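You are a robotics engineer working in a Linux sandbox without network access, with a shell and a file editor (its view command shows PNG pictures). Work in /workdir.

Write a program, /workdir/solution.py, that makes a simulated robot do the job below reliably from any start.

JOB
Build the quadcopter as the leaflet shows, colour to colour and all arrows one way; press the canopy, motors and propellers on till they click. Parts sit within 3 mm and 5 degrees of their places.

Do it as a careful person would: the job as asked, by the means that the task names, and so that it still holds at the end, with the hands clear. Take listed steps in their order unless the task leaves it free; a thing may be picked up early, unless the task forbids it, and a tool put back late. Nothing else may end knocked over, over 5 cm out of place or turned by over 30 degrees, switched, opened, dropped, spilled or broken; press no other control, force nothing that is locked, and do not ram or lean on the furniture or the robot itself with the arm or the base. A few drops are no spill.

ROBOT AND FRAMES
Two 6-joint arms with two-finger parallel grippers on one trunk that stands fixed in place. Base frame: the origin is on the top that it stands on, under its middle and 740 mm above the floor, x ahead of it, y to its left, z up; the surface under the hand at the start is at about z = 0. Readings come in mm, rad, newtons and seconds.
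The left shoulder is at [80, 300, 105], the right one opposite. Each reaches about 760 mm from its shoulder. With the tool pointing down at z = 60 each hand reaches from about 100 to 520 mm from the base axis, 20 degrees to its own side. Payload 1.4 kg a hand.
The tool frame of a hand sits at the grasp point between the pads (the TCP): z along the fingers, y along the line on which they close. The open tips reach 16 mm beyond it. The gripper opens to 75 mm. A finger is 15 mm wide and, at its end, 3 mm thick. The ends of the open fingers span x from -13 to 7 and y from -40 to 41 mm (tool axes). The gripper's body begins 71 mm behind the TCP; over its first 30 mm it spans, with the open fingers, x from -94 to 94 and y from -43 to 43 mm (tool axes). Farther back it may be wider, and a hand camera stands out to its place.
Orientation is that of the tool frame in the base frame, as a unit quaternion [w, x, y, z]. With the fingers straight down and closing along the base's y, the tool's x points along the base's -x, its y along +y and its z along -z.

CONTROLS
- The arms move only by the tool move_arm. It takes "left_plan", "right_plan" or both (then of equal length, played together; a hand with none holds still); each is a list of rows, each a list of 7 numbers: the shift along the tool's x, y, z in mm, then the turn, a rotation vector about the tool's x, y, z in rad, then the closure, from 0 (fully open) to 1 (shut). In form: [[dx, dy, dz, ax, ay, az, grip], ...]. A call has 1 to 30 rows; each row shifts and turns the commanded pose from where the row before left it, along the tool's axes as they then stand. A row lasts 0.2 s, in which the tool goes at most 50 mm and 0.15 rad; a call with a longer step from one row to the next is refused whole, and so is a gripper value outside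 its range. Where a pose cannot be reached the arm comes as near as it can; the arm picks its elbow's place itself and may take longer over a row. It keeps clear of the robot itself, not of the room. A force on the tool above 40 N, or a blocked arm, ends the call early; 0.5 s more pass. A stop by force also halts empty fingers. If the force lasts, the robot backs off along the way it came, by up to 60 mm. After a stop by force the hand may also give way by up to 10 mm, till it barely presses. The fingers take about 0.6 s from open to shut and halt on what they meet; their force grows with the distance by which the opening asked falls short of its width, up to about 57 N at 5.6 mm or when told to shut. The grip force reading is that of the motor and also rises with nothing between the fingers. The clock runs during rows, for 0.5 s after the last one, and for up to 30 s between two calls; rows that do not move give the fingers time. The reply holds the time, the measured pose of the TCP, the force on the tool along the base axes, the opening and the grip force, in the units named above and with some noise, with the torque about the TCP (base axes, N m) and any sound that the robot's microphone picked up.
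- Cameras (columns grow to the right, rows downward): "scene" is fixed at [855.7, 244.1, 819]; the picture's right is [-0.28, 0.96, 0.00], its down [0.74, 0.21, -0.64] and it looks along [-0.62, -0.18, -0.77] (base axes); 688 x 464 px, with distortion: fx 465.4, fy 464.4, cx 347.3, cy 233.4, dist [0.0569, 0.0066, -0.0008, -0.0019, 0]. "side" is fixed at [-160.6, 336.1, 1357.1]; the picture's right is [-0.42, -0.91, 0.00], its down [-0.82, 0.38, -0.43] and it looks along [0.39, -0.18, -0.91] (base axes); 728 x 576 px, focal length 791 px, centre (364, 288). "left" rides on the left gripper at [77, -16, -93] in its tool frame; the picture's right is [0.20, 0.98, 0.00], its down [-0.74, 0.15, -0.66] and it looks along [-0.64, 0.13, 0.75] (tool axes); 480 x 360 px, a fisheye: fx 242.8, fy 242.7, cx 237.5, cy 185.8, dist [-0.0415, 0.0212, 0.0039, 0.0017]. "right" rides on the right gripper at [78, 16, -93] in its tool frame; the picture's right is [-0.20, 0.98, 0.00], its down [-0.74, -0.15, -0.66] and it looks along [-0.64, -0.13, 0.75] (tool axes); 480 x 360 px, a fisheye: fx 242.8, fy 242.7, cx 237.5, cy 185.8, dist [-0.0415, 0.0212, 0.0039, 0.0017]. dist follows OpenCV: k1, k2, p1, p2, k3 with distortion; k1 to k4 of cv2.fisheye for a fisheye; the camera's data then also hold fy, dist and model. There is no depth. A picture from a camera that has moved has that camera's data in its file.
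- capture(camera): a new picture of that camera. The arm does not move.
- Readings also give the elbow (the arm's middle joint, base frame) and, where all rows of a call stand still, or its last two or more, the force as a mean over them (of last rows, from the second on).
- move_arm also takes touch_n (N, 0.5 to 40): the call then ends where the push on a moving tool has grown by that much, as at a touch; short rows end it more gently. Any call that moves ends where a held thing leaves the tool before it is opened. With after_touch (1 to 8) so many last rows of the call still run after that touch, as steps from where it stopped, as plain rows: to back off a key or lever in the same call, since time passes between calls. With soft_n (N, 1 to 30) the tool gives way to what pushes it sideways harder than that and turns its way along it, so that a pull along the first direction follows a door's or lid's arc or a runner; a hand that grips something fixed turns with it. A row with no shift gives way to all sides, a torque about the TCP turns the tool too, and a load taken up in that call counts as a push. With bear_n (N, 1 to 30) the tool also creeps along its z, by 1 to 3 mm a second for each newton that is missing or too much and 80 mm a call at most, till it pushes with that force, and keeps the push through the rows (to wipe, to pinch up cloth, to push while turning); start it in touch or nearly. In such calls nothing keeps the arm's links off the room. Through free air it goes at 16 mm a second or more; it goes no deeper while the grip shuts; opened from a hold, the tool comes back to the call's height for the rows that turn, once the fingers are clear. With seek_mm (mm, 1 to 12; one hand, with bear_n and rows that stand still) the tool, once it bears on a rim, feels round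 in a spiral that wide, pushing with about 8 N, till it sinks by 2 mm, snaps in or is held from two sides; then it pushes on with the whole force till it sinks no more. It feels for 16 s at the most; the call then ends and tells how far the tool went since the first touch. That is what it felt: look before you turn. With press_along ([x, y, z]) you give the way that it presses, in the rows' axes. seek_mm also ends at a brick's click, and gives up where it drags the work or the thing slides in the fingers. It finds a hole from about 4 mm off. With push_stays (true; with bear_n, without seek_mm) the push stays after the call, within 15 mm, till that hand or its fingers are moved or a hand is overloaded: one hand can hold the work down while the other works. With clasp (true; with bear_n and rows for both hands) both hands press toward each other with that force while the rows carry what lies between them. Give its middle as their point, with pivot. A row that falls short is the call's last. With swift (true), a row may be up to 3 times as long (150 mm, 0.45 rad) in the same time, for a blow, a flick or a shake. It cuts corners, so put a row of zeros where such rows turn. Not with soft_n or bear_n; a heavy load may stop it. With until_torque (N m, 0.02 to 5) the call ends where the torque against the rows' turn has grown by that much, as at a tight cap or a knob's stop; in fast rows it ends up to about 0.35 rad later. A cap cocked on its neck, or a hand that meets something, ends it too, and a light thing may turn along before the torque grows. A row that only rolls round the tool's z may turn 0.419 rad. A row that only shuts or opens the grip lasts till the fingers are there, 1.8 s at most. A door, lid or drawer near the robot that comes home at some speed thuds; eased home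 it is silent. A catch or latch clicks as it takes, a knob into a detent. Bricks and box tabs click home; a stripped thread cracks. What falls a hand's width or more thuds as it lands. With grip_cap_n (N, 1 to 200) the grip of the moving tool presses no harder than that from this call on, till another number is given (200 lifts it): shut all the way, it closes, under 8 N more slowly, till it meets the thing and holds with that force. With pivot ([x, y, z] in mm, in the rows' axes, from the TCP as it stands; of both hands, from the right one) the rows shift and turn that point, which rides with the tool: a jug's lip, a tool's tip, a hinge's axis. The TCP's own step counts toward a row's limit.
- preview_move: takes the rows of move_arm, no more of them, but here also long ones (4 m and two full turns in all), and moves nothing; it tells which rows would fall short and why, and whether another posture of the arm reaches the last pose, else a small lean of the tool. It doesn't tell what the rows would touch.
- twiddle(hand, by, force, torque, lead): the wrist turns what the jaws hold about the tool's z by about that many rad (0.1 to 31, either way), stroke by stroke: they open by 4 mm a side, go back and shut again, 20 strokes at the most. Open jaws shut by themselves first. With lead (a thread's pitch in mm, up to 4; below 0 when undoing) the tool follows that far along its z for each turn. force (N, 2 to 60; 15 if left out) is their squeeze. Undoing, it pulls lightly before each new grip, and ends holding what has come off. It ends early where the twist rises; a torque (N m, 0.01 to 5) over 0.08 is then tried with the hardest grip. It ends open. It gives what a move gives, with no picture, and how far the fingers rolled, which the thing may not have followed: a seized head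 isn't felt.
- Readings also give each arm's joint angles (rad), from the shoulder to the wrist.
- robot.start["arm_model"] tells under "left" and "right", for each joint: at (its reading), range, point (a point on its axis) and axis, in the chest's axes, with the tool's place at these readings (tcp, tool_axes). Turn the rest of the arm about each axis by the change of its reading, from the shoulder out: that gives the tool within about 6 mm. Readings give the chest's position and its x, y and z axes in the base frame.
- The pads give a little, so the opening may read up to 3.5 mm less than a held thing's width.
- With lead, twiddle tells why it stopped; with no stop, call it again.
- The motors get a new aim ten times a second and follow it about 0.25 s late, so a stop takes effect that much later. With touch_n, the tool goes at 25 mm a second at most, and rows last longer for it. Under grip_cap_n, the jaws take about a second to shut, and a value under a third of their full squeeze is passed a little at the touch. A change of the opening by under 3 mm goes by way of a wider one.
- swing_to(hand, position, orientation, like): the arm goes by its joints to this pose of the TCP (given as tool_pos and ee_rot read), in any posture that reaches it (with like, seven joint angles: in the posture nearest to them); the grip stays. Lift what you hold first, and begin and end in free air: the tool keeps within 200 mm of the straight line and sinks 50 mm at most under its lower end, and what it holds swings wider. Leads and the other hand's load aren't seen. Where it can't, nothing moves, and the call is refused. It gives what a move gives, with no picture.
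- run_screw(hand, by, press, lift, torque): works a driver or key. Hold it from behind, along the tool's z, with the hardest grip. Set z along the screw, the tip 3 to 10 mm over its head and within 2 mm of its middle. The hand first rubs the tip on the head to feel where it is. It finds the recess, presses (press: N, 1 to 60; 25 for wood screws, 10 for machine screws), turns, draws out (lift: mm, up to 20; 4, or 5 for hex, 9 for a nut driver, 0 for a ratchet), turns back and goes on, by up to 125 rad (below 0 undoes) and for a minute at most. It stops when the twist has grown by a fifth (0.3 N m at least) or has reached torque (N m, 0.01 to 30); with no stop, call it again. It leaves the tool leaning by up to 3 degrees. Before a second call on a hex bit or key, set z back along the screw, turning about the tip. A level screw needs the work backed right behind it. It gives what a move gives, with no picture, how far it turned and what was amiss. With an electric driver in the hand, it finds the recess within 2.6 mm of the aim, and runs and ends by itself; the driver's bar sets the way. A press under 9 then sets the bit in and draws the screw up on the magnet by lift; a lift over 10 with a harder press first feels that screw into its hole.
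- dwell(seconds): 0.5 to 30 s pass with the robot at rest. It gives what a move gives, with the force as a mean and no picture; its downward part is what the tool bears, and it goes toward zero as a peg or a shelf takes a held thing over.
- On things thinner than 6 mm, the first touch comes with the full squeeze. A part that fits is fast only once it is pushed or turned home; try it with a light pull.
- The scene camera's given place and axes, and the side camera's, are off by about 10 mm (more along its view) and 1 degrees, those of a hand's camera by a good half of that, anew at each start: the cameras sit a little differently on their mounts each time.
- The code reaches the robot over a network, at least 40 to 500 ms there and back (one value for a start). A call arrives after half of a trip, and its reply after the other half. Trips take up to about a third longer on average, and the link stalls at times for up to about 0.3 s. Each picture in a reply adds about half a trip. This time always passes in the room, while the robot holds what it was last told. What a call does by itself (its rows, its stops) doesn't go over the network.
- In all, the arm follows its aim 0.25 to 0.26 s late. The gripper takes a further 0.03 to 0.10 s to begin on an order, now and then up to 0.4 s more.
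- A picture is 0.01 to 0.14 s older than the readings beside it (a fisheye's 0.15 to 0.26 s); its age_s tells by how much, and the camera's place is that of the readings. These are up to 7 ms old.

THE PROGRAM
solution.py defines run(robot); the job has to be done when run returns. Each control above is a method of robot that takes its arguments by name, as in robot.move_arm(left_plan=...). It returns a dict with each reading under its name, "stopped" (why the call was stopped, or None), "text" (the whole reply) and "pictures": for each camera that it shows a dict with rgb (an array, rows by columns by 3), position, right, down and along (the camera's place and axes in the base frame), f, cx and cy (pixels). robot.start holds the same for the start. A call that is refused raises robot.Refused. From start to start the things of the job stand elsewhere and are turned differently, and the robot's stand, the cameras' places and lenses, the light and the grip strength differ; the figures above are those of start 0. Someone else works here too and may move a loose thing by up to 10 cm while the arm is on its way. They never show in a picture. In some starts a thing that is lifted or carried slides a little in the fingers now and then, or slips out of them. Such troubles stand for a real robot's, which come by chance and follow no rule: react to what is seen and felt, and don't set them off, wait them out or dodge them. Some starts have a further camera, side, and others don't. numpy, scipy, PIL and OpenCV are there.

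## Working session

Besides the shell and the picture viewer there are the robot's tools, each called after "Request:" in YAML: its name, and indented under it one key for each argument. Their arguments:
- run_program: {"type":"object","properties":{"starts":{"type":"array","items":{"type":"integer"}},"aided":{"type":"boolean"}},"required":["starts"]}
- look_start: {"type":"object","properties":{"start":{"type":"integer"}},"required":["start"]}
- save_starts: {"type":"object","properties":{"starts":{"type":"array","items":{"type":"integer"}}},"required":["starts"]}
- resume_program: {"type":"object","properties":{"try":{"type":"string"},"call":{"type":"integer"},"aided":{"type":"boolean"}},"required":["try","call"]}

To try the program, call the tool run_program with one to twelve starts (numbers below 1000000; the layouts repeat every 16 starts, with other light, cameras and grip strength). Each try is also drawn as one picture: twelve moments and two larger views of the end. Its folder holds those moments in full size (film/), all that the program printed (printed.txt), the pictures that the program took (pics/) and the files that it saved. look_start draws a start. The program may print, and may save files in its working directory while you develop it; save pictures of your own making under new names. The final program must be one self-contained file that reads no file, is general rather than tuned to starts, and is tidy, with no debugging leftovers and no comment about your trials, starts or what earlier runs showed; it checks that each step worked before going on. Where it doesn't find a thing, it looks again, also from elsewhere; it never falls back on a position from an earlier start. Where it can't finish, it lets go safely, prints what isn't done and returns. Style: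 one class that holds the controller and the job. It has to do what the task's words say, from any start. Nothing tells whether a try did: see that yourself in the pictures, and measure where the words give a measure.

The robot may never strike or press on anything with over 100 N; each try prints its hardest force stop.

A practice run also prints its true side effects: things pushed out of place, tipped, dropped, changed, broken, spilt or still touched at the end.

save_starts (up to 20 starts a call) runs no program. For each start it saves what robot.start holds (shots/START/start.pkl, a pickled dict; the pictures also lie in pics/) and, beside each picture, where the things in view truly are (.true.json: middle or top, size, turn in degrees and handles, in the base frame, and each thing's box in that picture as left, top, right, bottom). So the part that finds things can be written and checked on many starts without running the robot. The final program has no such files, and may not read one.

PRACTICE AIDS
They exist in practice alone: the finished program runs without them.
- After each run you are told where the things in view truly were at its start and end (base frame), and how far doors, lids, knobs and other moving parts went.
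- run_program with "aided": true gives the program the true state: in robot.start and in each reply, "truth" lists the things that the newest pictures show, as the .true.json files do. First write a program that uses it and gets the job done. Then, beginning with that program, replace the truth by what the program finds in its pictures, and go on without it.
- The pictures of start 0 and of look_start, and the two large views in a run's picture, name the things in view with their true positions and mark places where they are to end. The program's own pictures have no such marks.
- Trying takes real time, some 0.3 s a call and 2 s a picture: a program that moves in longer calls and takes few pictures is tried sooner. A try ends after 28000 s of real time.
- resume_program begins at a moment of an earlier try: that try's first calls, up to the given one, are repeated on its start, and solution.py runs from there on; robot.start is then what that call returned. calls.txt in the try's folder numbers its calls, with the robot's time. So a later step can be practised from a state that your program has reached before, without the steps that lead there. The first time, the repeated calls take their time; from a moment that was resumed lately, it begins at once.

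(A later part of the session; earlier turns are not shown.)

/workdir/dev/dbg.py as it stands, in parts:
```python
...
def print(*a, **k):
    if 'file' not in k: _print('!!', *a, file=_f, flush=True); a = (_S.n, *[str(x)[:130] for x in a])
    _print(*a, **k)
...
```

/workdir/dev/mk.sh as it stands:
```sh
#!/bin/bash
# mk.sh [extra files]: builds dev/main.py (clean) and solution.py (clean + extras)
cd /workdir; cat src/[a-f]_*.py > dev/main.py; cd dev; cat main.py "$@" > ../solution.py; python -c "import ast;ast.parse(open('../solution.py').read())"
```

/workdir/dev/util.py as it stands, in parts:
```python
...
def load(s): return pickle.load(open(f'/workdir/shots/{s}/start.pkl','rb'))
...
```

Request:
run_program:
  starts: [137,138,139,140,141,142,143,144,145,146,147,150]
  aided: true

```text
start 137: the program ran to its end; ended at 883 s after 525 calls; force stops 0; side effects: none; picture: runs/036_start137/film.png
truly, at the start (base frame, mm): quadcopter frame middle [281.0, 81.0, 22.0], turned 14.0 degrees; flight battery middle [329.0, 288.0, 13.0], turned 176.0 degrees; flight board middle [170.0, 338.0, 7.0], turned 152.0 degrees; canopy middle [436.0, 111.0, 22.0], turned 134.0 degrees; red motor middle [273.0, 415.0, 15.0], turned 127.0 degrees; green motor middle [428.0, 9.0, 15.0], turned 125.0 degrees; yellow motor middle [178.0, 229.0, 15.0], turned 104.0 degrees; blue motor middle [165.0, -63.0, 15.0], turned 153.0 degrees; red propeller middle [269.0, 284.0, 12.0], turned -101.0 degrees; green propeller middle [426.0, -235.0, 12.0], turned -156.0 degrees; yellow propeller middle [566.0, 318.0, 8.0], turned 99.0 degrees; blue propeller middle [278.0, -275.0, 8.0], turned 15.0 degrees; first quadcopter tray middle [330.0, 295.0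, 6.0], turned -90.0 degrees; second quadcopter tray middle [330.0, -155.0, 6.0], turned -90.0 degrees; purple plug middle [536.0, 501.0, 7.0], turned 90.0 degrees; purple plug middle [536.0, 559.0, 7.0], turned 90.0 degrees
truly, at the end (base frame, mm): quadcopter frame middle [279.0, 83.0, 22.0], turned 14.0 degrees; flight battery middle [278.0, 83.0, 25.0], turned -166.0 degrees; flight board middle [279.0, 83.0, 43.0], turned 14.0 degrees; canopy middle [279.0, 83.0, 38.0], turned 15.0 degrees; red motor middle [234.0, 8.0, 31.0], turned 91.0 degrees; green motor middle [354.0, 39.0, 31.0], turned 150.0 degrees; yellow motor middle [203.0, 128.0, 31.0], turned 163.0 degrees; blue motor middle [323.0, 159.0, 31.0], turned -156.0 degrees; red propeller middle [234.0, 8.0, 47.0], turned 120.0 degrees; green propeller middle [354.0, 39.0, 47.0], turned -136.0 degrees; yellow propeller middle [203.0, 128.0, 47.0], turned -46.0 degrees; blue propeller middle [323.0, 159.0, 47.0], turned 59.0 degrees; first quadcopter tray middle [330.0, 295.0, 6.0], turned -90.0 degrees; second quadcopter tray middle [330.0, -155.0, 6.0], turned -90.0 degrees; purple plug middle [536.0, 501.0, 7.0], turned 90.0 degrees; purple plug middle [536.0, 559.0, 7.0], turned 90.0 degrees
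523 heard blue propeller snap, popsnap
525 The quadcopter is built.

start 138: the program ran to its end; ended at 841 s after 502 calls; force stops 0; side effects: none; picture: runs/036_start138/film.png
truly, at the start (base frame, mm): quadcopter frame middle [235.0, -24.0, 22.0], turned 91.0 degrees; flight battery middle [457.0, 305.0, 9.0], turned 5.0 degrees; flight board middle [424.0, -2.0, 7.0], turned -15.0 degrees; canopy middle [390.0, -255.0, 26.0], turned -90.0 degrees; red motor middle [144.0, 148.0, 15.0], turned 103.0 degrees; green motor middle [268.0, -231.0, 19.0], turned 31.0 degrees; yellow motor middle [256.0, 341.0, 15.0], turned -113.0 degrees; blue motor middle [398.0, -149.0, 15.0], turned 133.0 degrees; red propeller middle [292.0, 270.0, 12.0], turned 107.0 degrees; green propeller middle [402.0, -85.0, 8.0], turned -143.0 degrees; yellow propeller middle [357.0, 278.0, 12.0], turned -1.0 degrees; blue propeller middle [374.0, -334.0, 12.0], turned 28.0 degrees; second quadcopter tray middle [330.0, -255.0, 6.0], turned -90.0 degrees; first quadcopter tray middle [330.0, 195.0, 6.0], turned -90.0 degrees; purple plug middle [536.0, 401.0, 7.0], turned 90.0 degrees; purple plug middle [536.0, 459.0, 7.0], turned 90.0 degrees
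truly, at the end (base frame, mm): quadcopter frame middle [236.0, -22.0, 22.0], turned 91.0 degrees; flight battery middle [236.0, -21.0, 25.0], turned 91.0 degrees; flight board middle [236.0, -21.0, 43.0], turned 91.0 degrees; canopy middle [236.0, -22.0, 38.0], turned 91.0 degrees; red motor middle [299.0, -83.0, 31.0], turned 127.0 degrees; green motor middle [298.0, 41.0, 31.0], turned 71.0 degrees; yellow motor middle [175.0, -85.0, 31.0], turned 161.0 degrees; blue motor middle [174.0, 39.0, 31.0], turned 130.0 degrees; red propeller middle [299.0, -83.0, 47.0], turned 121.0 degrees; green propeller middle [298.0, 41.0, 47.0], turned -119.0 degrees; yellow propeller middle [175.0, -85.0, 47.0], turned -104.0 degrees; blue propeller middle [174.0, 39.0, 47.0], turned 75.0 degrees; second quadcopter tray middle [330.0, -255.0, 6.0], turned -90.0 degrees; first quadcopter tray middle [330.0, 193.0, 6.0], turned -90.0 degrees; purple plug middle [536.0, 401.0, 7.0], turned 90.0 degrees; purple plug middle [536.0, 459.0, 7.0], turned 90.0 degrees
502 The quadcopter is built.

start 139: the program ran to its end; ended at 1115 s after 593 calls; force stops 0; side effects: none; picture: runs/036_start139/film.png
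truly, at the start (base frame, mm): quadcopter frame middle [222.0, 92.0, 22.0], turned 88.0 degrees; flight battery middle [73.0, 92.0, 9.0], turned -146.0 degrees; flight board middle [386.0, 434.0, 17.0], turned 160.0 degrees; canopy middle [364.0, 62.0, 22.0], turned 40.0 degrees; red motor middle [166.0, 245.0, 19.0], turned -132.0 degrees; green motor middle [80.0, 36.0, 15.0], turned 85.0 degrees; yellow motor middle [266.0, 386.0, 19.0], turned -40.0 degrees; blue motor middle [257.0, -48.0, 15.0], turned 163.0 degrees; red propeller middle [141.0, 375.0, 7.0], turned 97.0 degrees; green propeller middle [185.0, -173.0, 12.0], turned 172.0 degrees; yellow propeller middle [372.0, 340.0, 12.0], turned 20.0 degrees; blue propeller middle [369.0, -141.0, 12.0], turned 153.0 degrees; first quadcopter tray middle [269.0, 318.0, 6.0], turned -96.0 degrees; second quadcopter tray middle [280.0, -155.0, 6.0], turned -90.0 degrees; purple plug middle [486.0, 501.0, 7.0], turned 90.0 degrees; purple plug middle [486.0, 559.0, 7.0], turned 90.0 degrees
truly, at the end (base frame, mm): quadcopter frame middle [225.0, 89.0, 22.0], turned 88.0 degrees; flight battery middle [225.0, 89.0, 25.0], turned -92.0 degrees; flight board middle [225.0, 89.0, 43.0], turned 88.0 degrees; canopy middle [225.0, 89.0, 38.0], turned 89.0 degrees; red motor middle [284.0, 25.0, 31.0], turned 121.0 degrees; green motor middle [289.0, 149.0, 31.0], turned 46.0 degrees; yellow motor middle [161.0, 29.0, 31.0], turned -92.0 degrees; blue motor middle [165.0, 153.0, 31.0], turned -156.0 degrees; red propeller middle [284.0, 25.0, 47.0], turned -62.0 degrees; green propeller middle [289.0, 149.0, 47.0], turned -47.0 degrees; yellow propeller middle [161.0, 29.0, 47.0], turned -76.0 degrees; blue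 propeller middle [165.0, 153.0, 47.0], turned -122.0 degrees; first quadcopter tray middle [269.0, 318.0, 6.0], turned -96.0 degrees; second quadcopter tray middle [280.0, -155.0, 6.0], turned -90.0 degrees; purple plug middle [486.0, 501.0, 7.0], turned 90.0 degrees; purple plug middle [486.0, 559.0, 7.0], turned 90.0 degrees
356 put down red propeller
394 put down red propeller
593 The quadcopter is built.

start 140: the program ran to its end; ended at 1031 s after 552 calls; force stops 0; side effects: none; picture: runs/036_start140/film.png
truly, at the start (base frame, mm): quadcopter frame middle [344.0, 50.0, 22.0], turned 77.0 degrees; flight battery middle [187.0, 57.0, 9.0], turned 166.0 degrees; flight board middle [442.0, 388.0, 18.0], turned 90.0 degrees; canopy middle [386.0, -189.0, 26.0], turned 171.0 degrees; red motor middle [472.0, 81.0, 15.0], turned -21.0 degrees; green motor middle [249.0, -312.0, 15.0], turned 119.0 degrees; yellow motor middle [421.0, 180.0, 15.0], turned -131.0 degrees; blue motor middle [474.0, -35.0, 15.0], turned 110.0 degrees; red propeller middle [307.0, 223.0, 12.0], turned -45.0 degrees; green propeller middle [158.0, -150.0, 8.0], turned -79.0 degrees; yellow propeller middle [211.0, 248.0, 8.0], turned -78.0 degrees; blue propeller middle [274.0, -196.0, 12.0], turned -153.0 degrees; first quadcopter tray middle [340.0, 311.0, 6.0], turned -86.0 degrees; second quadcopter tray middle [330.0, -155.0, 6.0], turned -90.0 degrees; purple plug middle [536.0, 501.0, 7.0], turned 90.0 degrees; purple plug middle [536.0, 559.0, 7.0], turned 90.0 degrees
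truly, at the end (base frame, mm): quadcopter frame middle [342.0, 51.0, 22.0], turned 77.0 degrees; flight battery middle [341.0, 51.0, 25.0], turned -103.0 degrees; flight board middle [342.0, 51.0, 43.0], turned 77.0 degrees; canopy middle [342.0, 51.0, 38.0], turned 77.0 degrees; red motor middle [388.0, -23.0, 31.0], turned -28.0 degrees; green motor middle [416.0, 98.0, 31.0], turned -69.0 degrees; yellow motor middle [267.0, 5.0, 31.0], turned -103.0 degrees; blue motor middle [295.0, 126.0, 31.0], turned 144.0 degrees; red propeller middle [388.0, -23.0, 47.0], turned -73.0 degrees; green propeller middle [416.0, 98.0, 47.0], turned -74.0 degrees; yellow propeller middle [267.0, 5.0, 47.0], turned -73.0 degrees; blue propeller middle [295.0, 126.0, 47.0], turned -117.0 degrees; first quadcopter tray middle [340.0, 310.0, 6.0], turned -86.0 degrees; second quadcopter tray middle [331.0, -157.0, 6.0], turned -90.0 degrees; purple plug middle [536.0, 501.0, 7.0], turned 90.0 degrees; purple plug middle [536.0, 559.0, 7.0], turned 90.0 degrees
247 attempt 1 green motor
253 attempt 2 green motor
550 heard blue propeller snap, popsnap
552 The quadcopter is built.

start 141: the program ran to its end; ended at 877 s after 523 calls; force stops 0; side effects: none; picture: runs/036_start141/film.png
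truly, at the start (base frame, mm): quadcopter frame middle [354.0, -24.0, 22.0], turned -94.0 degrees; flight battery middle [169.0, 285.0, 9.0], turned 95.0 degrees; flight board middle [339.0, 120.0, 17.0], turned -2.0 degrees; canopy middle [400.0, -224.0, 26.0], turned -7.0 degrees; red motor middle [210.0, 189.0, 15.0], turned -151.0 degrees; green motor middle [402.0, -132.0, 15.0], turned 96.0 degrees; yellow motor middle [311.0, 382.0, 15.0], turned -79.0 degrees; blue motor middle [243.0, -211.0, 19.0], turned 8.0 degrees; red propeller middle [148.0, 7.0, 8.0], turned 47.0 degrees; green propeller middle [209.0, -128.0, 8.0], turned -79.0 degrees; yellow propeller middle [519.0, 247.0, 8.0], turned -18.0 degrees; blue propeller middle [121.0, -116.0, 8.0], turned 71.0 degrees; second quadcopter tray middle [330.0, -255.0, 6.0], turned -90.0 degrees; first quadcopter tray middle [330.0, 195.0, 6.0], turned -90.0 degrees; purple plug middle [536.0, 401.0, 7.0], turned 90.0 degrees; quadcopter leaflet middle [574.0, -150.0, 133.0], turned -87.0 degrees
truly, at the end (base frame, mm): quadcopter frame middle [353.0, -24.0, 22.0], turned -94.0 degrees; flight battery middle [353.0, -24.0, 25.0], turned -94.0 degrees; flight board middle [353.0, -24.0, 43.0], turned -94.0 degrees; canopy middle [353.0, -24.0, 38.0], turned -94.0 degrees; red motor middle [295.0, 42.0, 31.0], turned -180.0 degrees; green motor middle [287.0, -82.0, 31.0], turned 72.0 degrees; yellow motor middle [419.0, 34.0, 31.0], turned 173.0 degrees; blue motor middle [410.0, -90.0, 31.0], turned 71.0 degrees; red propeller middle [295.0, 42.0, 47.0], turned 86.0 degrees; green propeller middle [287.0, -82.0, 47.0], turned -124.0 degrees; yellow propeller middle [419.0, 34.0, 47.0], turned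 -79.0 degrees; blue propeller middle [410.0, -90.0, 47.0], turned 86.0 degrees; second quadcopter tray middle [330.0, -255.0, 6.0], turned -90.0 degrees; first quadcopter tray middle [330.0, 195.0, 6.0], turned -90.0 degrees; purple plug middle [536.0, 401.0, 7.0], turned 90.0 degrees; purple plug middle [536.0, 459.0, 7.0], turned 90.0 degrees
89 put down battery
272 yellow motor: the yellow motor is not where it was last seen
523 The quadcopter is built.

start 142: the program ran to its end; ended at 1026 s after 511 calls; force stops 0; side effects: none; picture: runs/036_start142/film.png
truly, at the start (base frame, mm): quadcopter frame middle [328.0, -48.0, 22.0], turned -178.0 degrees; flight battery middle [340.0, 67.0, 9.0], turned -176.0 degrees; flight board middle [140.0, 179.0, 7.0], turned -60.0 degrees; canopy middle [409.0, -273.0, 26.0], turned -180.0 degrees; red motor middle [339.0, 121.0, 19.0], turned -130.0 degrees; green motor middle [222.0, -48.0, 15.0], turned -67.0 degrees; yellow motor middle [454.0, 207.0, 15.0], turned -58.0 degrees; blue motor middle [461.0, -52.0, 15.0], turned 170.0 degrees; red propeller middle [174.0, 37.0, 8.0], turned -85.0 degrees; green propeller middle [183.0, -129.0, 8.0], turned -111.0 degrees; yellow propeller middle [337.0, 192.0, 12.0], turned 135.0 degrees; blue propeller middle [341.0, -170.0, 12.0], turned -23.0 degrees; second quadcopter tray middle [330.0, -255.0, 6.0], turned -90.0 degrees; first quadcopter tray middle [294.0, 208.0, 6.0], turned -96.0 degrees; purple plug middle [536.0, 401.0, 7.0], turned 90.0 degrees; purple plug middle [536.0, 459.0, 7.0], turned 90.0 degrees
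truly, at the end (base frame, mm): quadcopter frame middle [325.0, -48.0, 22.0], turned -177.0 degrees; flight battery middle [325.0, -48.0, 25.0], turned -177.0 degrees; flight board middle [325.0, -47.0, 43.0], turned -177.0 degrees; canopy middle [325.0, -48.0, 38.0], turned -177.0 degrees; red motor middle [384.0, 17.0, 31.0], turned 138.0 degrees; green motor middle [260.0, 11.0, 31.0], turned -54.0 degrees; yellow motor middle [390.0, -107.0, 31.0], turned -92.0 degrees; blue motor middle [266.0, -113.0, 31.0], turned 146.0 degrees; red propeller middle [384.0, 17.0, 47.0], turned -117.0 degrees; green propeller middle [260.0, 11.0, 47.0], turned -117.0 degrees; yellow propeller middle [390.0, -107.0, 47.0], turned 123.0 degrees; blue propeller middle [266.0, -113.0, 47.0], turned 33.0 degrees; second quadcopter tray middle [330.0, -255.0, 6.0], turned -90.0 degrees; first quadcopter tray middle [294.0, 208.0, 6.0], turned -96.0 degrees; purple plug middle [536.0, 401.0, 7.0], turned 90.0 degrees; purple plug middle [536.0, 459.0, 7.0], turned 90.0 degrees
511 The quadcopter is built.

start 143: the program ran to its end; ended at 1264 s after 567 calls; force stops 0; side effects: none; picture: runs/036_start143/film.png
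truly, at the start (base frame, mm): quadcopter frame middle [354.0, -97.0, 22.0], turned 105.0 degrees; flight battery middle [248.0, 155.0, 13.0], turned 155.0 degrees; flight board middle [355.0, 84.0, 17.0], turned -102.0 degrees; canopy middle [285.0, -265.0, 26.0], turned -112.0 degrees; red motor middle [438.0, 122.0, 15.0], turned -30.0 degrees; green motor middle [206.0, -285.0, 19.0], turned -87.0 degrees; yellow motor middle [181.0, 220.0, 19.0], turned -24.0 degrees; blue motor middle [483.0, -344.0, 15.0], turned 88.0 degrees; red propeller middle [84.0, 112.0, 8.0], turned 162.0 degrees; green propeller middle [133.0, -50.0, 8.0], turned 137.0 degrees; yellow propeller middle [523.0, 191.0, 8.0], turned -180.0 degrees; blue propeller middle [108.0, -152.0, 8.0], turned 29.0 degrees; purple plug middle [486.0, 351.0, 7.0], turned 90.0 degrees; second quadcopter tray middle [280.0, -305.0, 6.0], turned -90.0 degrees; purple plug middle [486.0, 409.0, 7.0], turned 90.0 degrees; yellow plug middle [488.0, 467.0, 7.0], turned 90.0 degrees
truly, at the end (base frame, mm): quadcopter frame middle [352.0, -96.0, 22.0], turned 104.0 degrees; flight battery middle [352.0, -96.0, 25.0], turned 104.0 degrees; flight board middle [352.0, -96.0, 43.0], turned 104.0 degrees; canopy middle [352.0, -96.0, 38.0], turned 104.0 degrees; red motor middle [427.0, -141.0, 31.0], turned -47.0 degrees; green motor middle [397.0, -21.0, 31.0], turned 83.0 degrees; yellow motor middle [307.0, -171.0, 31.0], turned -71.0 degrees; blue motor middle [277.0, -51.0, 31.0], turned -134.0 degrees; red propeller middle [427.0, -141.0, 47.0], turned 74.0 degrees; green propeller middle [397.0, -21.0, 47.0], turned 74.0 degrees; yellow propeller middle [307.0, -171.0, 47.0], turned 120.0 degrees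; blue propeller middle [277.0, -51.0, 47.0], turned 44.0 degrees; second quadcopter tray middle [280.0, -305.0, 6.0], turned -90.0 degrees; first quadcopter tray middle [263.0, 146.0, 6.0], turned -86.0 degrees; purple plug middle [486.0, 351.0, 7.0], turned 90.0 degrees; purple plug middle [486.0, 409.0, 7.0], turned 90.0 degrees
167 put down canopy
417 attempt 1 green propeller
526 heard yellow propeller snap, popsnap
567 The quadcopter is built.

start 144: the program ran to its end; ended at 1006 s after 485 calls; force stops 0; side effects: none; picture: runs/036_start144/film.png
truly, at the start (base frame, mm): quadcopter frame middle [394.0, 91.0, 22.0], turned 166.0 degrees; flight battery middle [252.0, 66.0, 9.0], turned 91.0 degrees; flight board middle [492.0, 355.0, 7.0], turned 68.0 degrees; canopy middle [141.0, -16.0, 22.0], turned -13.0 degrees; red motor middle [466.0, 214.0, 15.0], turned 61.0 degrees; green motor middle [416.0, -127.0, 19.0], turned -4.0 degrees; yellow motor middle [432.0, 422.0, 15.0], turned 72.0 degrees; blue motor middle [276.0, -209.0, 19.0], turned 109.0 degrees; red propeller middle [237.0, 132.0, 8.0], turned 30.0 degrees; green propeller middle [164.0, -171.0, 8.0], turned 48.0 degrees; yellow propeller middle [150.0, 191.0, 8.0], turned 172.0 degrees; blue propeller middle [420.0, -207.0, 12.0], turned -36.0 degrees; first quadcopter tray middle [282.0, 316.0, 6.0], turned -99.0 degrees; second quadcopter tray middle [339.0, -146.0, 6.0], turned -91.0 degrees; purple plug middle [536.0, 501.0, 7.0], turned 90.0 degrees; purple plug middle [536.0, 559.0, 7.0], turned 90.0 degrees
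truly, at the end (base frame, mm): quadcopter frame middle [393.0, 92.0, 22.0], turned 166.0 degrees; flight battery middle [393.0, 91.0, 25.0], turned -14.0 degrees; flight board middle [393.0, 91.0, 43.0], turned 166.0 degrees; canopy middle [393.0, 92.0, 38.0], turned 166.0 degrees; red motor middle [468.0, 137.0, 31.0], turned 39.0 degrees; green motor middle [348.0, 167.0, 31.0], turned 60.0 degrees; yellow motor middle [437.0, 16.0, 31.0], turned 2.0 degrees; blue motor middle [317.0, 47.0, 31.0], turned 67.0 degrees; red propeller middle [468.0, 137.0, 47.0], turned -119.0 degrees; green propeller middle [348.0, 167.0, 47.0], turned 152.0 degrees; yellow propeller middle [437.0, 16.0, 47.0], turned 30.0 degrees; blue propeller middle [317.0, 47.0, 47.0], turned 46.0 degrees; first quadcopter tray middle [282.0, 316.0, 6.0], turned -99.0 degrees; second quadcopter tray middle [339.0, -146.0, 6.0], turned -91.0 degrees; purple plug middle [536.0, 501.0, 7.0], turned 90.0 degrees; purple plug middle [536.0, 559.0, 7.0], turned 90.0 degrees
485 The quadcopter is built.

start 145: the program ran to its end; ended at 1010 s after 498 calls; force stops 0; side effects: none; picture: runs/036_start145/film.png
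truly, at the start (base frame, mm): quadcopter frame middle [179.0, -16.0, 22.0], turned 83.0 degrees; flight battery middle [481.0, 243.0, 9.0], turned 62.0 degrees; flight board middle [330.0, 257.0, 15.0], turned -151.0 degrees; canopy middle [390.0, -255.0, 26.0], turned -90.0 degrees; red motor middle [330.0, 22.0, 15.0], turned 116.0 degrees; green motor middle [156.0, -143.0, 15.0], turned 125.0 degrees; yellow motor middle [394.0, 133.0, 19.0], turned 61.0 degrees; blue motor middle [262.0, -228.0, 19.0], turned -105.0 degrees; red propeller middle [339.0, -52.0, 8.0], turned 29.0 degrees; green propeller middle [486.0, -259.0, 8.0], turned 82.0 degrees; yellow propeller middle [394.0, 61.0, 8.0], turned 169.0 degrees; blue propeller middle [331.0, -361.0, 9.0], turned 45.0 degrees; second quadcopter tray middle [330.0, -255.0, 6.0], turned -90.0 degrees; first quadcopter tray middle [320.0, 200.0, 6.0], turned -89.0 degrees; purple plug middle [536.0, 401.0, 7.0], turned 90.0 degrees; yellow plug middle [538.0, 517.0, 7.0], turned 90.0 degrees
truly, at the end (base frame, mm): quadcopter frame middle [178.0, -17.0, 22.0], turned 83.0 degrees; flight battery middle [178.0, -17.0, 25.0], turned 83.0 degrees; flight board middle [178.0, -17.0, 43.0], turned 83.0 degrees; canopy middle [178.0, -17.0, 38.0], turned 83.0 degrees; red motor middle [232.0, -86.0, 31.0], turned 119.0 degrees; green motor middle [247.0, 37.0, 31.0], turned 149.0 degrees; yellow motor middle [109.0, -71.0, 31.0], turned 62.0 degrees; blue motor middle [124.0, 52.0, 31.0], turned -36.0 degrees; red propeller middle [232.0, -86.0, 47.0], turned 52.0 degrees; green propeller middle [247.0, 37.0, 47.0], turned 68.0 degrees; yellow propeller middle [109.0, -71.0, 47.0], turned 98.0 degrees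; blue propeller middle [124.0, 52.0, 47.0], turned 128.0 degrees; second quadcopter tray middle [330.0, -255.0, 6.0], turned -90.0 degrees; first quadcopter tray middle [320.0, 200.0, 6.0], turned -89.0 degrees; yellow plug middle [538.0, 517.0, 7.0], turned 90.0 degrees; wiring chart middle [286.0, 720.0, 133.0], turned 90.0 degrees
356 green propeller: the green propeller is not where it was last seen
498 The quadcopter is built.

start 146: the program ran to its end; ended at 950 s after 540 calls; force stops 0; side effects: none; picture: runs/036_start146/film.png
truly, at the start (base frame, mm): quadcopter frame middle [364.0, -42.0, 22.0], turned -94.0 degrees; flight battery middle [366.0, 151.0, 13.0], turned 91.0 degrees; flight board middle [298.0, 167.0, 14.0], turned 11.0 degrees; canopy middle [315.0, -285.0, 26.0], turned 92.0 degrees; red motor middle [477.0, 76.0, 15.0], turned -179.0 degrees; green motor middle [482.0, -210.0, 15.0], turned -161.0 degrees; yellow motor middle [170.0, -177.0, 15.0], turned 40.0 degrees; blue motor middle [213.0, 19.0, 15.0], turned 130.0 degrees; red propeller middle [342.0, 328.0, 8.0], turned -97.0 degrees; green propeller middle [150.0, -5.0, 8.0], turned -26.0 degrees; yellow propeller middle [426.0, 298.0, 9.0], turned -143.0 degrees; blue propeller middle [415.0, -166.0, 12.0], turned -28.0 degrees; second quadcopter tray middle [326.0, -246.0, 6.0], turned -88.0 degrees; first quadcopter tray middle [330.0, 195.0, 6.0], turned -90.0 degrees; purple plug middle [536.0, 401.0, 7.0], turned 90.0 degrees; purple plug middle [536.0, 459.0, 7.0], turned 90.0 degrees
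truly, at the end (base frame, mm): quadcopter frame middle [363.0, -40.0, 22.0], turned -94.0 degrees; flight battery middle [364.0, -40.0, 25.0], turned 86.0 degrees; flight board middle [364.0, -41.0, 43.0], turned -94.0 degrees; canopy middle [363.0, -40.0, 38.0], turned -94.0 degrees; red motor middle [306.0, 26.0, 31.0], turned -150.0 degrees; green motor middle [298.0, -98.0, 31.0], turned 164.0 degrees; yellow motor middle [429.0, 18.0, 31.0], turned 154.0 degrees; blue motor middle [421.0, -106.0, 31.0], turned 159.0 degrees; red propeller middle [306.0, 26.0, 47.0], turned 146.0 degrees; green propeller middle [298.0, -98.0, 47.0], turned 41.0 degrees; yellow propeller middle [429.0, 18.0, 47.0], turned 147.0 degrees; blue propeller middle [421.0, -106.0, 47.0], turned 11.0 degrees; second quadcopter tray middle [326.0, -246.0, 6.0], turned -88.0 degrees; first quadcopter tray middle [330.0, 195.0, 6.0], turned -90.0 degrees; purple plug middle [536.0, 401.0, 7.0], turned 90.0 degrees; purple plug middle [536.0, 459.0, 7.0], turned 90.0 degrees
124 board: the board is not where it was last seen
182 put down canopy
540 The quadcopter is built.

start 147: the program ran to its end; ended at 826 s after 518 calls; force stops 0; side effects: none; picture: runs/036_start147/film.png
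truly, at the start (base frame, mm): quadcopter frame middle [313.0, 42.0, 22.0], turned -85.0 degrees; flight battery middle [164.0, 175.0, 9.0], turned 77.0 degrees; flight board middle [377.0, 314.0, 18.0], turned -180.0 degrees; canopy middle [325.0, -130.0, 26.0], turned 175.0 degrees; red motor middle [289.0, 163.0, 15.0], turned 100.0 degrees; green motor middle [176.0, 117.0, 15.0], turned 135.0 degrees; yellow motor middle [186.0, -8.0, 15.0], turned 69.0 degrees; blue motor middle [14.0, -169.0, 15.0], turned -175.0 degrees; red propeller middle [117.0, 67.0, 8.0], turned 153.0 degrees; green propeller middle [243.0, -293.0, 8.0], turned -21.0 degrees; yellow propeller middle [221.0, 399.0, 9.0], turned 66.0 degrees; blue propeller middle [180.0, -75.0, 12.0], turned -172.0 degrees; first quadcopter tray middle [280.0, 295.0, 6.0], turned -90.0 degrees; quadcopter leaflet middle [538.0, 137.0, 133.0], turned -85.0 degrees; second quadcopter tray middle [280.0, -155.0, 6.0], turned -90.0 degrees; purple plug middle [486.0, 501.0, 7.0], turned 90.0 degrees
truly, at the end (base frame, mm): quadcopter frame middle [310.0, 43.0, 22.0], turned -84.0 degrees; flight battery middle [310.0, 43.0, 25.0], turned 96.0 degrees; flight board middle [310.0, 43.0, 43.0], turned -84.0 degrees; canopy middle [310.0, 43.0, 38.0], turned -84.0 degrees; red motor middle [242.0, 98.0, 31.0], turned 72.0 degrees; green motor middle [254.0, -25.0, 31.0], turned 142.0 degrees; yellow motor middle [365.0, 111.0, 31.0], turned 40.0 degrees; blue motor middle [378.0, -13.0, 31.0], turned -134.0 degrees; red propeller middle [242.0, 98.0, 47.0], turned 140.0 degrees; green propeller middle [254.0, -25.0, 47.0], turned 51.0 degrees; yellow propeller middle [365.0, 111.0, 47.0], turned -39.0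 degrees; blue propeller middle [378.0, -13.0, 47.0], turned -54.0 degrees; first quadcopter tray middle [280.0, 294.0, 6.0], turned -90.0 degrees; second quadcopter tray middle [280.0, -155.0, 6.0], turned -90.0 degrees; purple plug middle [486.0, 501.0, 7.0], turned 90.0 degrees; quadcopter leaflet middle [538.0, 137.0, 133.0], turned -85.0 degrees
248 yellow motor: the yellow motor is not where it was last seen
518 The quadcopter is built.

start 150: the program ran to its end; ended at 1049 s after 635 calls; force stops 0; side effects: none; picture: runs/036_start150/film.png
truly, at the start (base frame, mm): quadcopter frame middle [398.0, 134.0, 22.0], turned 177.0 degrees; flight battery middle [362.0, 260.0, 9.0], turned 158.0 degrees; flight board middle [368.0, 484.0, 17.0], turned 117.0 degrees; canopy middle [390.0, -55.0, 26.0], turned -90.0 degrees; red motor middle [271.0, 109.0, 15.0], turned 138.0 degrees; green motor middle [375.0, 20.0, 19.0], turned 35.0 degrees; yellow motor middle [207.0, 382.0, 15.0], turned -167.0 degrees; blue motor middle [197.0, 126.0, 15.0], turned 128.0 degrees; red propeller middle [471.0, 444.0, 8.0], turned -40.0 degrees; green propeller middle [137.0, -101.0, 8.0], turned 157.0 degrees; yellow propeller middle [84.0, 428.0, 8.0], turned 123.0 degrees; blue propeller middle [452.0, 10.0, 9.0], turned 8.0 degrees; first quadcopter tray middle [330.0, 395.0, 6.0], turned -90.0 degrees; quadcopter leaflet middle [636.0, 235.0, 133.0], turned -85.0 degrees; second quadcopter tray middle [330.0, -55.0, 6.0], turned -90.0 degrees; purple plug middle [536.0, 601.0, 7.0], turned 90.0 degrees
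truly, at the end (base frame, mm): quadcopter frame middle [395.0, 132.0, 22.0], turned 177.0 degrees; flight board middle [396.0, 132.0, 43.0], turned 177.0 degrees; canopy middle [395.0, 132.0, 38.0], turned 177.0 degrees; red motor middle [461.0, 191.0, 31.0], turned 92.0 degrees; green motor middle [337.0, 198.0, 31.0], turned 83.0 degrees; yellow motor middle [454.0, 67.0, 31.0], turned 93.0 degrees; blue motor middle [330.0, 74.0, 31.0], turned 137.0 degrees; red propeller middle [461.0, 191.0, 47.0], turned -78.0 degrees; green propeller middle [337.0, 198.0, 47.0], turned 177.0 degrees; yellow propeller middle [454.0, 67.0, 47.0], turned -139.0 degrees; blue propeller middle [330.0, 74.0, 47.0], turned 57.0 degrees; first quadcopter tray middle [330.0, 395.0, 6.0], turned -90.0 degrees; second quadcopter tray middle [330.0, -55.0, 6.0], turned -90.0 degrees; quadcopter leaflet middle [636.0, 235.0, 133.0], turned -85.0 degrees; purple plug middle [536.0, 601.0, 7.0], turned 90.0 degrees
635 The quadcopter is built.
```

```bash
cd /workdir; grep -n -E "TRUE|SITS" runs/036_start150/dbg.txt | head -6 | cut -c1-150; grep -c "find>" runs/036_start150/dbg.txt; grep -E "PICK" runs/036_start150/dbg.txt | cut -c1-130; for s in 137 140 143; do echo == $s; grep -n -B4 -A1 "pop" runs/036_start$s/dbg.txt | head -7 | cut -c1-220; done; python - <<'E'
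import pickle,glob,collections
c=collections.Counter()
for f in sorted(glob.glob('/workdir/runs/03[46]_*/log.pkl')):
    st,log=pickle.load(open(f,'rb'))
    for k,kw,r in log:
        if r.get('heard'): c[k,r['heard']]+=1
        elif 'heard' in r['text']: c[k,'text']+=1
print(c)
E
```

```text
58:    TRUE [-2.   0.9] [78.0, 96.0] tilt 0 yaw -180.0 frame [398.0, 134.0, 22.0] 177.0
63:    TRUE [ 0.1 -1. ] [26.0, 44.0] tilt 0 yaw -180.0 frame [398.0, 134.0, 22.0] 177.0
73:    TRUE [-1.  -0.1] [16.0, 34.0] tilt 0 yaw -180.0 frame [397.0, 134.0, 22.0] 177.0
77:    TRUE [-1.  -0.1] [16.0, 34.0] tilt 0 yaw -180.0 frame [397.0, 134.0, 22.0] 177.0
78:== SITS battery True [ 0.1 -0.5 -0.6] tilt 0.5 yaw 179.9
97:    TRUE [-2.  -0.1] [79.0, 94.0] tilt 1 yaw 0.0 frame [397.0, 134.0, 22.0] 177.0
4
== PICK battery left [360.8 255.5   0. ] tilt 0.2 lean 0 0 q [0.  0.3 2.  0.9 1.6 1.2] (0.3s)
== PICK board left [367.3 481.9   9.8] tilt 12.7 lean 10 10 q [-0.4  0.3  1.9  0.7  1.8 -0.1] (0.4s)
== PICK canopy left [385.3 -58.    3.9] tilt 0.4 lean 20 20 q [0.9 0.8 1.1 1.  1.8 0.8] (0.2s)
== PICK red motor left [267.3 106.4  -1.4] tilt 0.2 lean 0 0 q [0.7 0.3 1.9 1.  1.6 0.1] (0.3s)
== PICK green motor left [371.   16.9   2.6] tilt 0.1 lean 0 0 q [ 0.8  0.8  1.1  1.3  1.6 -0.4] (0.3s)
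== PICK yellow motor left [204.7 379.7  -1.2] tilt 0.2 lean 10 10 q [-0.2 -0.1  2.3  1.   1.7 -0.7] (0.3s)
== PICK blue motor left [193.6 123.8  -1.3] tilt 0.3 lean 0 0 q [0.9 0.1 2.2 0.9 1.6 0.1] (0.3s)
== PICK red propeller left [469.7 441.3  -1. ] tilt 2.8 lean 0 0 q [-0.2  0.7  1.3  1.1  1.6 -1. ] (1.3s)
== PICK green propeller left [ 132.1 -102.7   -0.2] tilt 0.2 lean 0 0 q [1.3 0.7 1.3 1.1 1.6 0.9] (1.2s)
== PICK yellow propeller left [ 85.2 423.9   1.9] tilt 0.1 lean 30 30 q [-1.4  0.3  2.2  1.2  1.6 -0. ] (3.3s)
== PICK blue propeller right [445.9   6.7   0.7] tilt 8.4 lean 20 20 q [0.7 0.9 0.9 1.1 1.6 0.5] (1.2s)
== 137
486-483 r insert>enter>line_up [316.5 153.1  70.6] w 12.5 F [1 2 1] rel [-1.3 -1.  10.4] tilt 0.3 yaw 44.7
487-484 r insert>enter>line_up [319.2 154.2  71.8] w 12.5 F [2 4 2] rel [ 1.7 -0.7 11.6] tilt 0.2 yaw 44.6
488-485 r insert>enter>line_up [317.6 155.   72.7] w 12.5 F [1 0 0] rel [ 0.3  0.7 12.6] tilt 0.4 yaw 44.8
489-486 r insert>enter [316.1 155.   63. ] w 12.5 F [ 6 11  4] rel [-1.6  0.7  2.7] tilt 1.0 yaw 44.9
490:487 r insert>enter>lower>move [317.6 153.7  62.4] w 12.5 F [ -8 -12  -4] rel [-0.3 -0.9  2.1] tilt 0.9 yaw 44.7 heard: snap, pop
491-488 r press [316.6 154.3  63.3] w 12.5 F [-3 -6 -2] rel [-1.2 -0.1  3. ] tilt 0.9 yaw 44.9
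--
== 140
508-510 r insert>enter>line_up [297.3 126.2  76.8] w 12.6 F [1 2 0] rel [ 1.9  0.4 16.7] tilt 0.4 yaw -14.9
509-511 r insert>enter>line_up [297.3 125.   75. ] w 12.6 F [3 5 2] rel [ 0.7  0.1 14.8] tilt 0.1 yaw -15.1
510-512 r insert>enter [297.5 123.6  68. ] w 12.6 F [4 8 4] rel [-1.1 -0.3  7.8] tilt 1.1 yaw -15.1
511-513 r insert>enter>lower>move [296.6 123.9  63.7] w 12.6 F [6 7 2] rel [-0.9  0.5  3.5] tilt 1.0 yaw -15.0
512:514 r press [297.6 123.2  63. ] w 12.6 F [2 2 1] rel [-1.3 -0.5  2.8] tilt 1.0 yaw -15.2 heard: snap, pop
513-515 r let_go>set_fingers [296.9 124.4  66.1] w 24.6 F [2 3 2] 
--
== 143
477-480 l insert>enter>settle>move [ 297.4 -169.7   73.9] w 12.4 F [-2  8 -2] rel [-0.7  0.1 13.7] tilt 0.4 yaw 15.0
478-481 l insert>enter>line_up [ 299.3 -167.1   70.2] w 12.4 F [0 0 0] rel [ 1.5 -2.3  9.9] tilt 0.4 yaw 15.1
479-482 l insert>enter>line_up [ 297.1 -168.6   70.9] w 12.4 F [ 0 -2  0] rel [ 0.5  0.5 10.6] tilt 0.6 yaw 14.8
480-483 l insert>enter>line_up [ 297.3 -167.8   61.8] w 12.4 F [-1  0 -1] rel [1.5 0.1 1.5] tilt 1.1 yaw 14.9
481:484 l insert>enter>line_up [ 297.1 -167.5   62.6] w 12.5 F [ 2 -5  2] rel [1.9 0.2 2.2] tilt 1.1 yaw 14.9 heard: snap, pop
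482-485 l insert>enter>line_up [ 296.5 -168.2   63. ] w 12.5 F [ 2 -3  1] rel [1.3 1.  2.7] tilt 0.9 yaw 14.9
--
Counter({('move_arm', 'snap'): 215, ('move_arm', 'snap, pop'): 3})
```

```bash
cd /workdir; python - <<'E'
import pickle,numpy as np
np.set_printoptions(precision=3,suppress=True,linewidth=200)
st,log=pickle.load(open('/workdir/runs/036_start143/log.pkl','rb'))
for i in range(477,488):
    k,kw,r=log[i-1]
    if 'left_joint angles' in r: print(i,k,len(kw.get('left_plan',[])),r['time_s'],r['left_joint angles'],r['left_tool_pos'],r['left_force'],r.get('heard'))
E
sed -n 472,490p runs/036_start143/dbg.txt | cut -c1-170
python - <<'E'
import re,glob,numpy as np
# height changes in line_up steps over many runs
d=[]
for f in sorted(glob.glob('/workdir/runs/03[046]_*/dbg.txt')):
    prev=None
    for l in open(f):
        m=re.search(r'rel \[\s*(\S+)\s+(\S+)\s+(\S+?)\s*\]',l)
        if not m: continue
        z=float(m.group(3))
        if 'line_up' in l and prev is not None: d.append((z-prev,f.split('/')[3],l.split()[0],z))
        prev=z
a=np.array([x[0] for x in d]); print(len(a),np.percentile(a,[0.1,1,5,50,95,99,99.9]))
print(sorted(d)[:12])
E
```

```text
477 move_arm 4 1069.9 [1.11, 1.025, 0.0, 0.489, 1.229, 1.573, 0.012] [299.3, -183.6, 77.4] [-1.1, 3.5, -2.3] None
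479 move_arm 3 1073.4 [1.108, 0.993, 0.0, 0.56, 1.189, 1.571, 0.009] [299.5, -181.7, 74.9] [1.6, -4.5, 1.2] None
480 move_arm 3 1075.0 [1.11, 0.997, 0.0, 0.524, 1.206, 1.573, 0.01] [299.9, -184.0, 82.7] [-2.5, 7.9, -1.8] None
481 move_arm 16 1079.2 [1.108, 1.002, 0.0, 0.527, 1.208, 1.573, 0.007] [300.8, -182.3, 79.4] [0.1, -0.4, -0.2] None
482 move_arm 16 1083.5 [1.107, 0.997, 0.0, 0.538, 1.201, 1.559, 0.007] [299.1, -183.3, 79.6] [0.5, -1.5, -0.5] None
483 move_arm 16 1087.7 [1.107, 1.005, 0.0, 0.553, 1.189, 1.56, 0.007] [299.3, -182.5, 70.9] [-1.1, 0.5, -0.6] None
484 move_arm 16 1091.9 [1.107, 1.009, 0.0, 0.545, 1.194, 1.562, 0.007] [299.4, -182.4, 71.4] [2.0, -4.8, 1.5] snap, pop
485 move_arm 16 1096.1 [1.107, 0.998, 0.0, 0.564, 1.183, 1.56, 0.009] [298.8, -182.7, 71.5] [1.8, -3.1, 0.8] None
486 move_arm 16 1100.3 [1.107, 1.0, 0.0, 0.557, 1.192, 1.564, 0.005] [299.3, -181.6, 72.6] [-0.6, 1.8, -0.1] None
487 move_arm 16 1104.6 [1.107, 1.005, 0.0, 0.541, 1.194, 1.56, 0.005] [299.6, -183.5, 73.8] [-0.1, -0.7, 0.2] None
477 l insert>enter>set_fingers [ 297.9 -167.8   68.5] w 12.4 F [-1  4 -2] rel [ 2.6 -0.7  8.2] tilt 0.6 yaw 15.0
478 l insert>enter>confirm LOOK fr67 ypr63 (1.0s)
    local [ 3.2 -0.1 22.4] [ 0.1 -0.6  0.6] sd [0.5 0.3 0.6 1.3 0.6 0.9]
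    TRUE [-0.3 -0.8] [46.0, 64.0] tilt 1 yaw 15.0 frame [351.0, -97.0, 22.0] 105.0
479 l insert>enter>settle>move [ 297.7 -167.1   66. ] w 12.4 F [ 2 -4  1] rel [ 2.1 -0.7  5.7] tilt 0.7 yaw 15.1
480 l insert>enter>settle>move [ 297.4 -169.7   73.9] w 12.4 F [-2  8 -2] rel [-0.7  0.1 13.7] tilt 0.4 yaw 15.0
481 l insert>enter>line_up [ 299.3 -167.1   70.2] w 12.4 F [0 0 0] rel [ 1.5 -2.3  9.9] tilt 0.4 yaw 15.1
482 l insert>enter>line_up [ 297.1 -168.6   70.9] w 12.4 F [ 0 -2  0] rel [ 0.5  0.5 10.6] tilt 0.6 yaw 14.8
483 l insert>enter>line_up [ 297.3 -167.8   61.8] w 12.4 F [-1  0 -1] rel [1.5 0.1 1.5] tilt 1.1 yaw 14.9
484 l insert>enter>line_up [ 297.1 -167.5   62.6] w 12.5 F [ 2 -5  2] rel [1.9 0.2 2.2] tilt 1.1 yaw 14.9 heard: snap, pop
485 l insert>enter>line_up [ 296.5 -168.2   63. ] w 12.5 F [ 2 -3  1] rel [1.3 1.  2.7] tilt 0.9 yaw 14.9
486 l insert>enter>line_up [ 297.1 -166.6   63.9] w 12.5 F [-1  2  0] rel [ 2.8 -0.1  3.5] tilt 1.0 yaw 14.8
487 l insert>enter>line_up [ 297.3 -168.5   64.8] w 12.5 F [ 0 -1  0] rel [0.7 0.3 4.4] tilt 0.8 yaw 14.7
488 l insert>enter [ 296.9 -168.2   65. ] w 12.5 F [-3  5 -2] rel [1.2 0.6 4.7] tilt 0.9 yaw 14.7
489 l insert>enter>lower>move [ 297.  -167.3   60.7] w 12.5 F [ 4 -9  3] rel [2.1 0.3 0.4] tilt 1.1 yaw 14.7
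490 l press [ 298.  -166.7   59.5] w 12.5 F [-2  2  0] rel [ 2.3 -0.9 -0.8] tilt 1.0 yaw 14.9
491 l let_go>set_fingers [ 296.8 -167.3   59.9] w 24.5 F [ 2 -5  1] 
492 l let_go>draw_off>move [ 292.4 -159.3   85.3] w 24.5 F [ 5 -9  2] 
493 l let_go>draw_off>rise>move [ 291.4 -158.9   90. ] w 24.5 F [-3  7 -3] 
1370 [-7.7417 -3.562  -1.7     0.      1.4     2.5     4.1262]
[(-9.1, '036_start143', '483', 1.5), (-8.0, '030_start79', '424', 4.9), (-7.3, '030_start46', '420', 7.3), (-7.199999999999999, '036_start142', '277', 6.4), (-6.799999999999999, '034_start126', '451', 10.4), (-6.5, '030_start44', '222', 2.4), (-5.3, '034_start127', '504', 2.2), (-5.199999999999999, '034_start127', '503', 7.5), (-4.699999999999999, '036_start140', '374', 6.5), (-4.0, '030_start44', '219', 8.0), (-4.0, '036_start142', '278', 2.4), (-3.9000000000000004, '030_start79', '423', 12.9)]
```

```bash
cd /workdir/dev; ./mk.sh; rm -rf src_v4; cp -r ../src src_v4; cmp main.py ../solution.py && echo same; grep -n -i -E "truth|open\(|pickle|debug|trial|start [0-9]|imwrite|print\(" ../solution.py; wc -l ../solution.py; md5sum ../solution.py
```

```text
same
305:    """How well each edge point's two paints show on either side of each of its trial pixels."""
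1317:                print(f"{part.name}: {trouble}")
1336:                print(trouble)
1339:        print(f"Not mounted: {missing}" if missing else "The quadcopter is built.")
1343 ../solution.py
5f37d0954e78f8932caad7651403d629  ../solution.py
```

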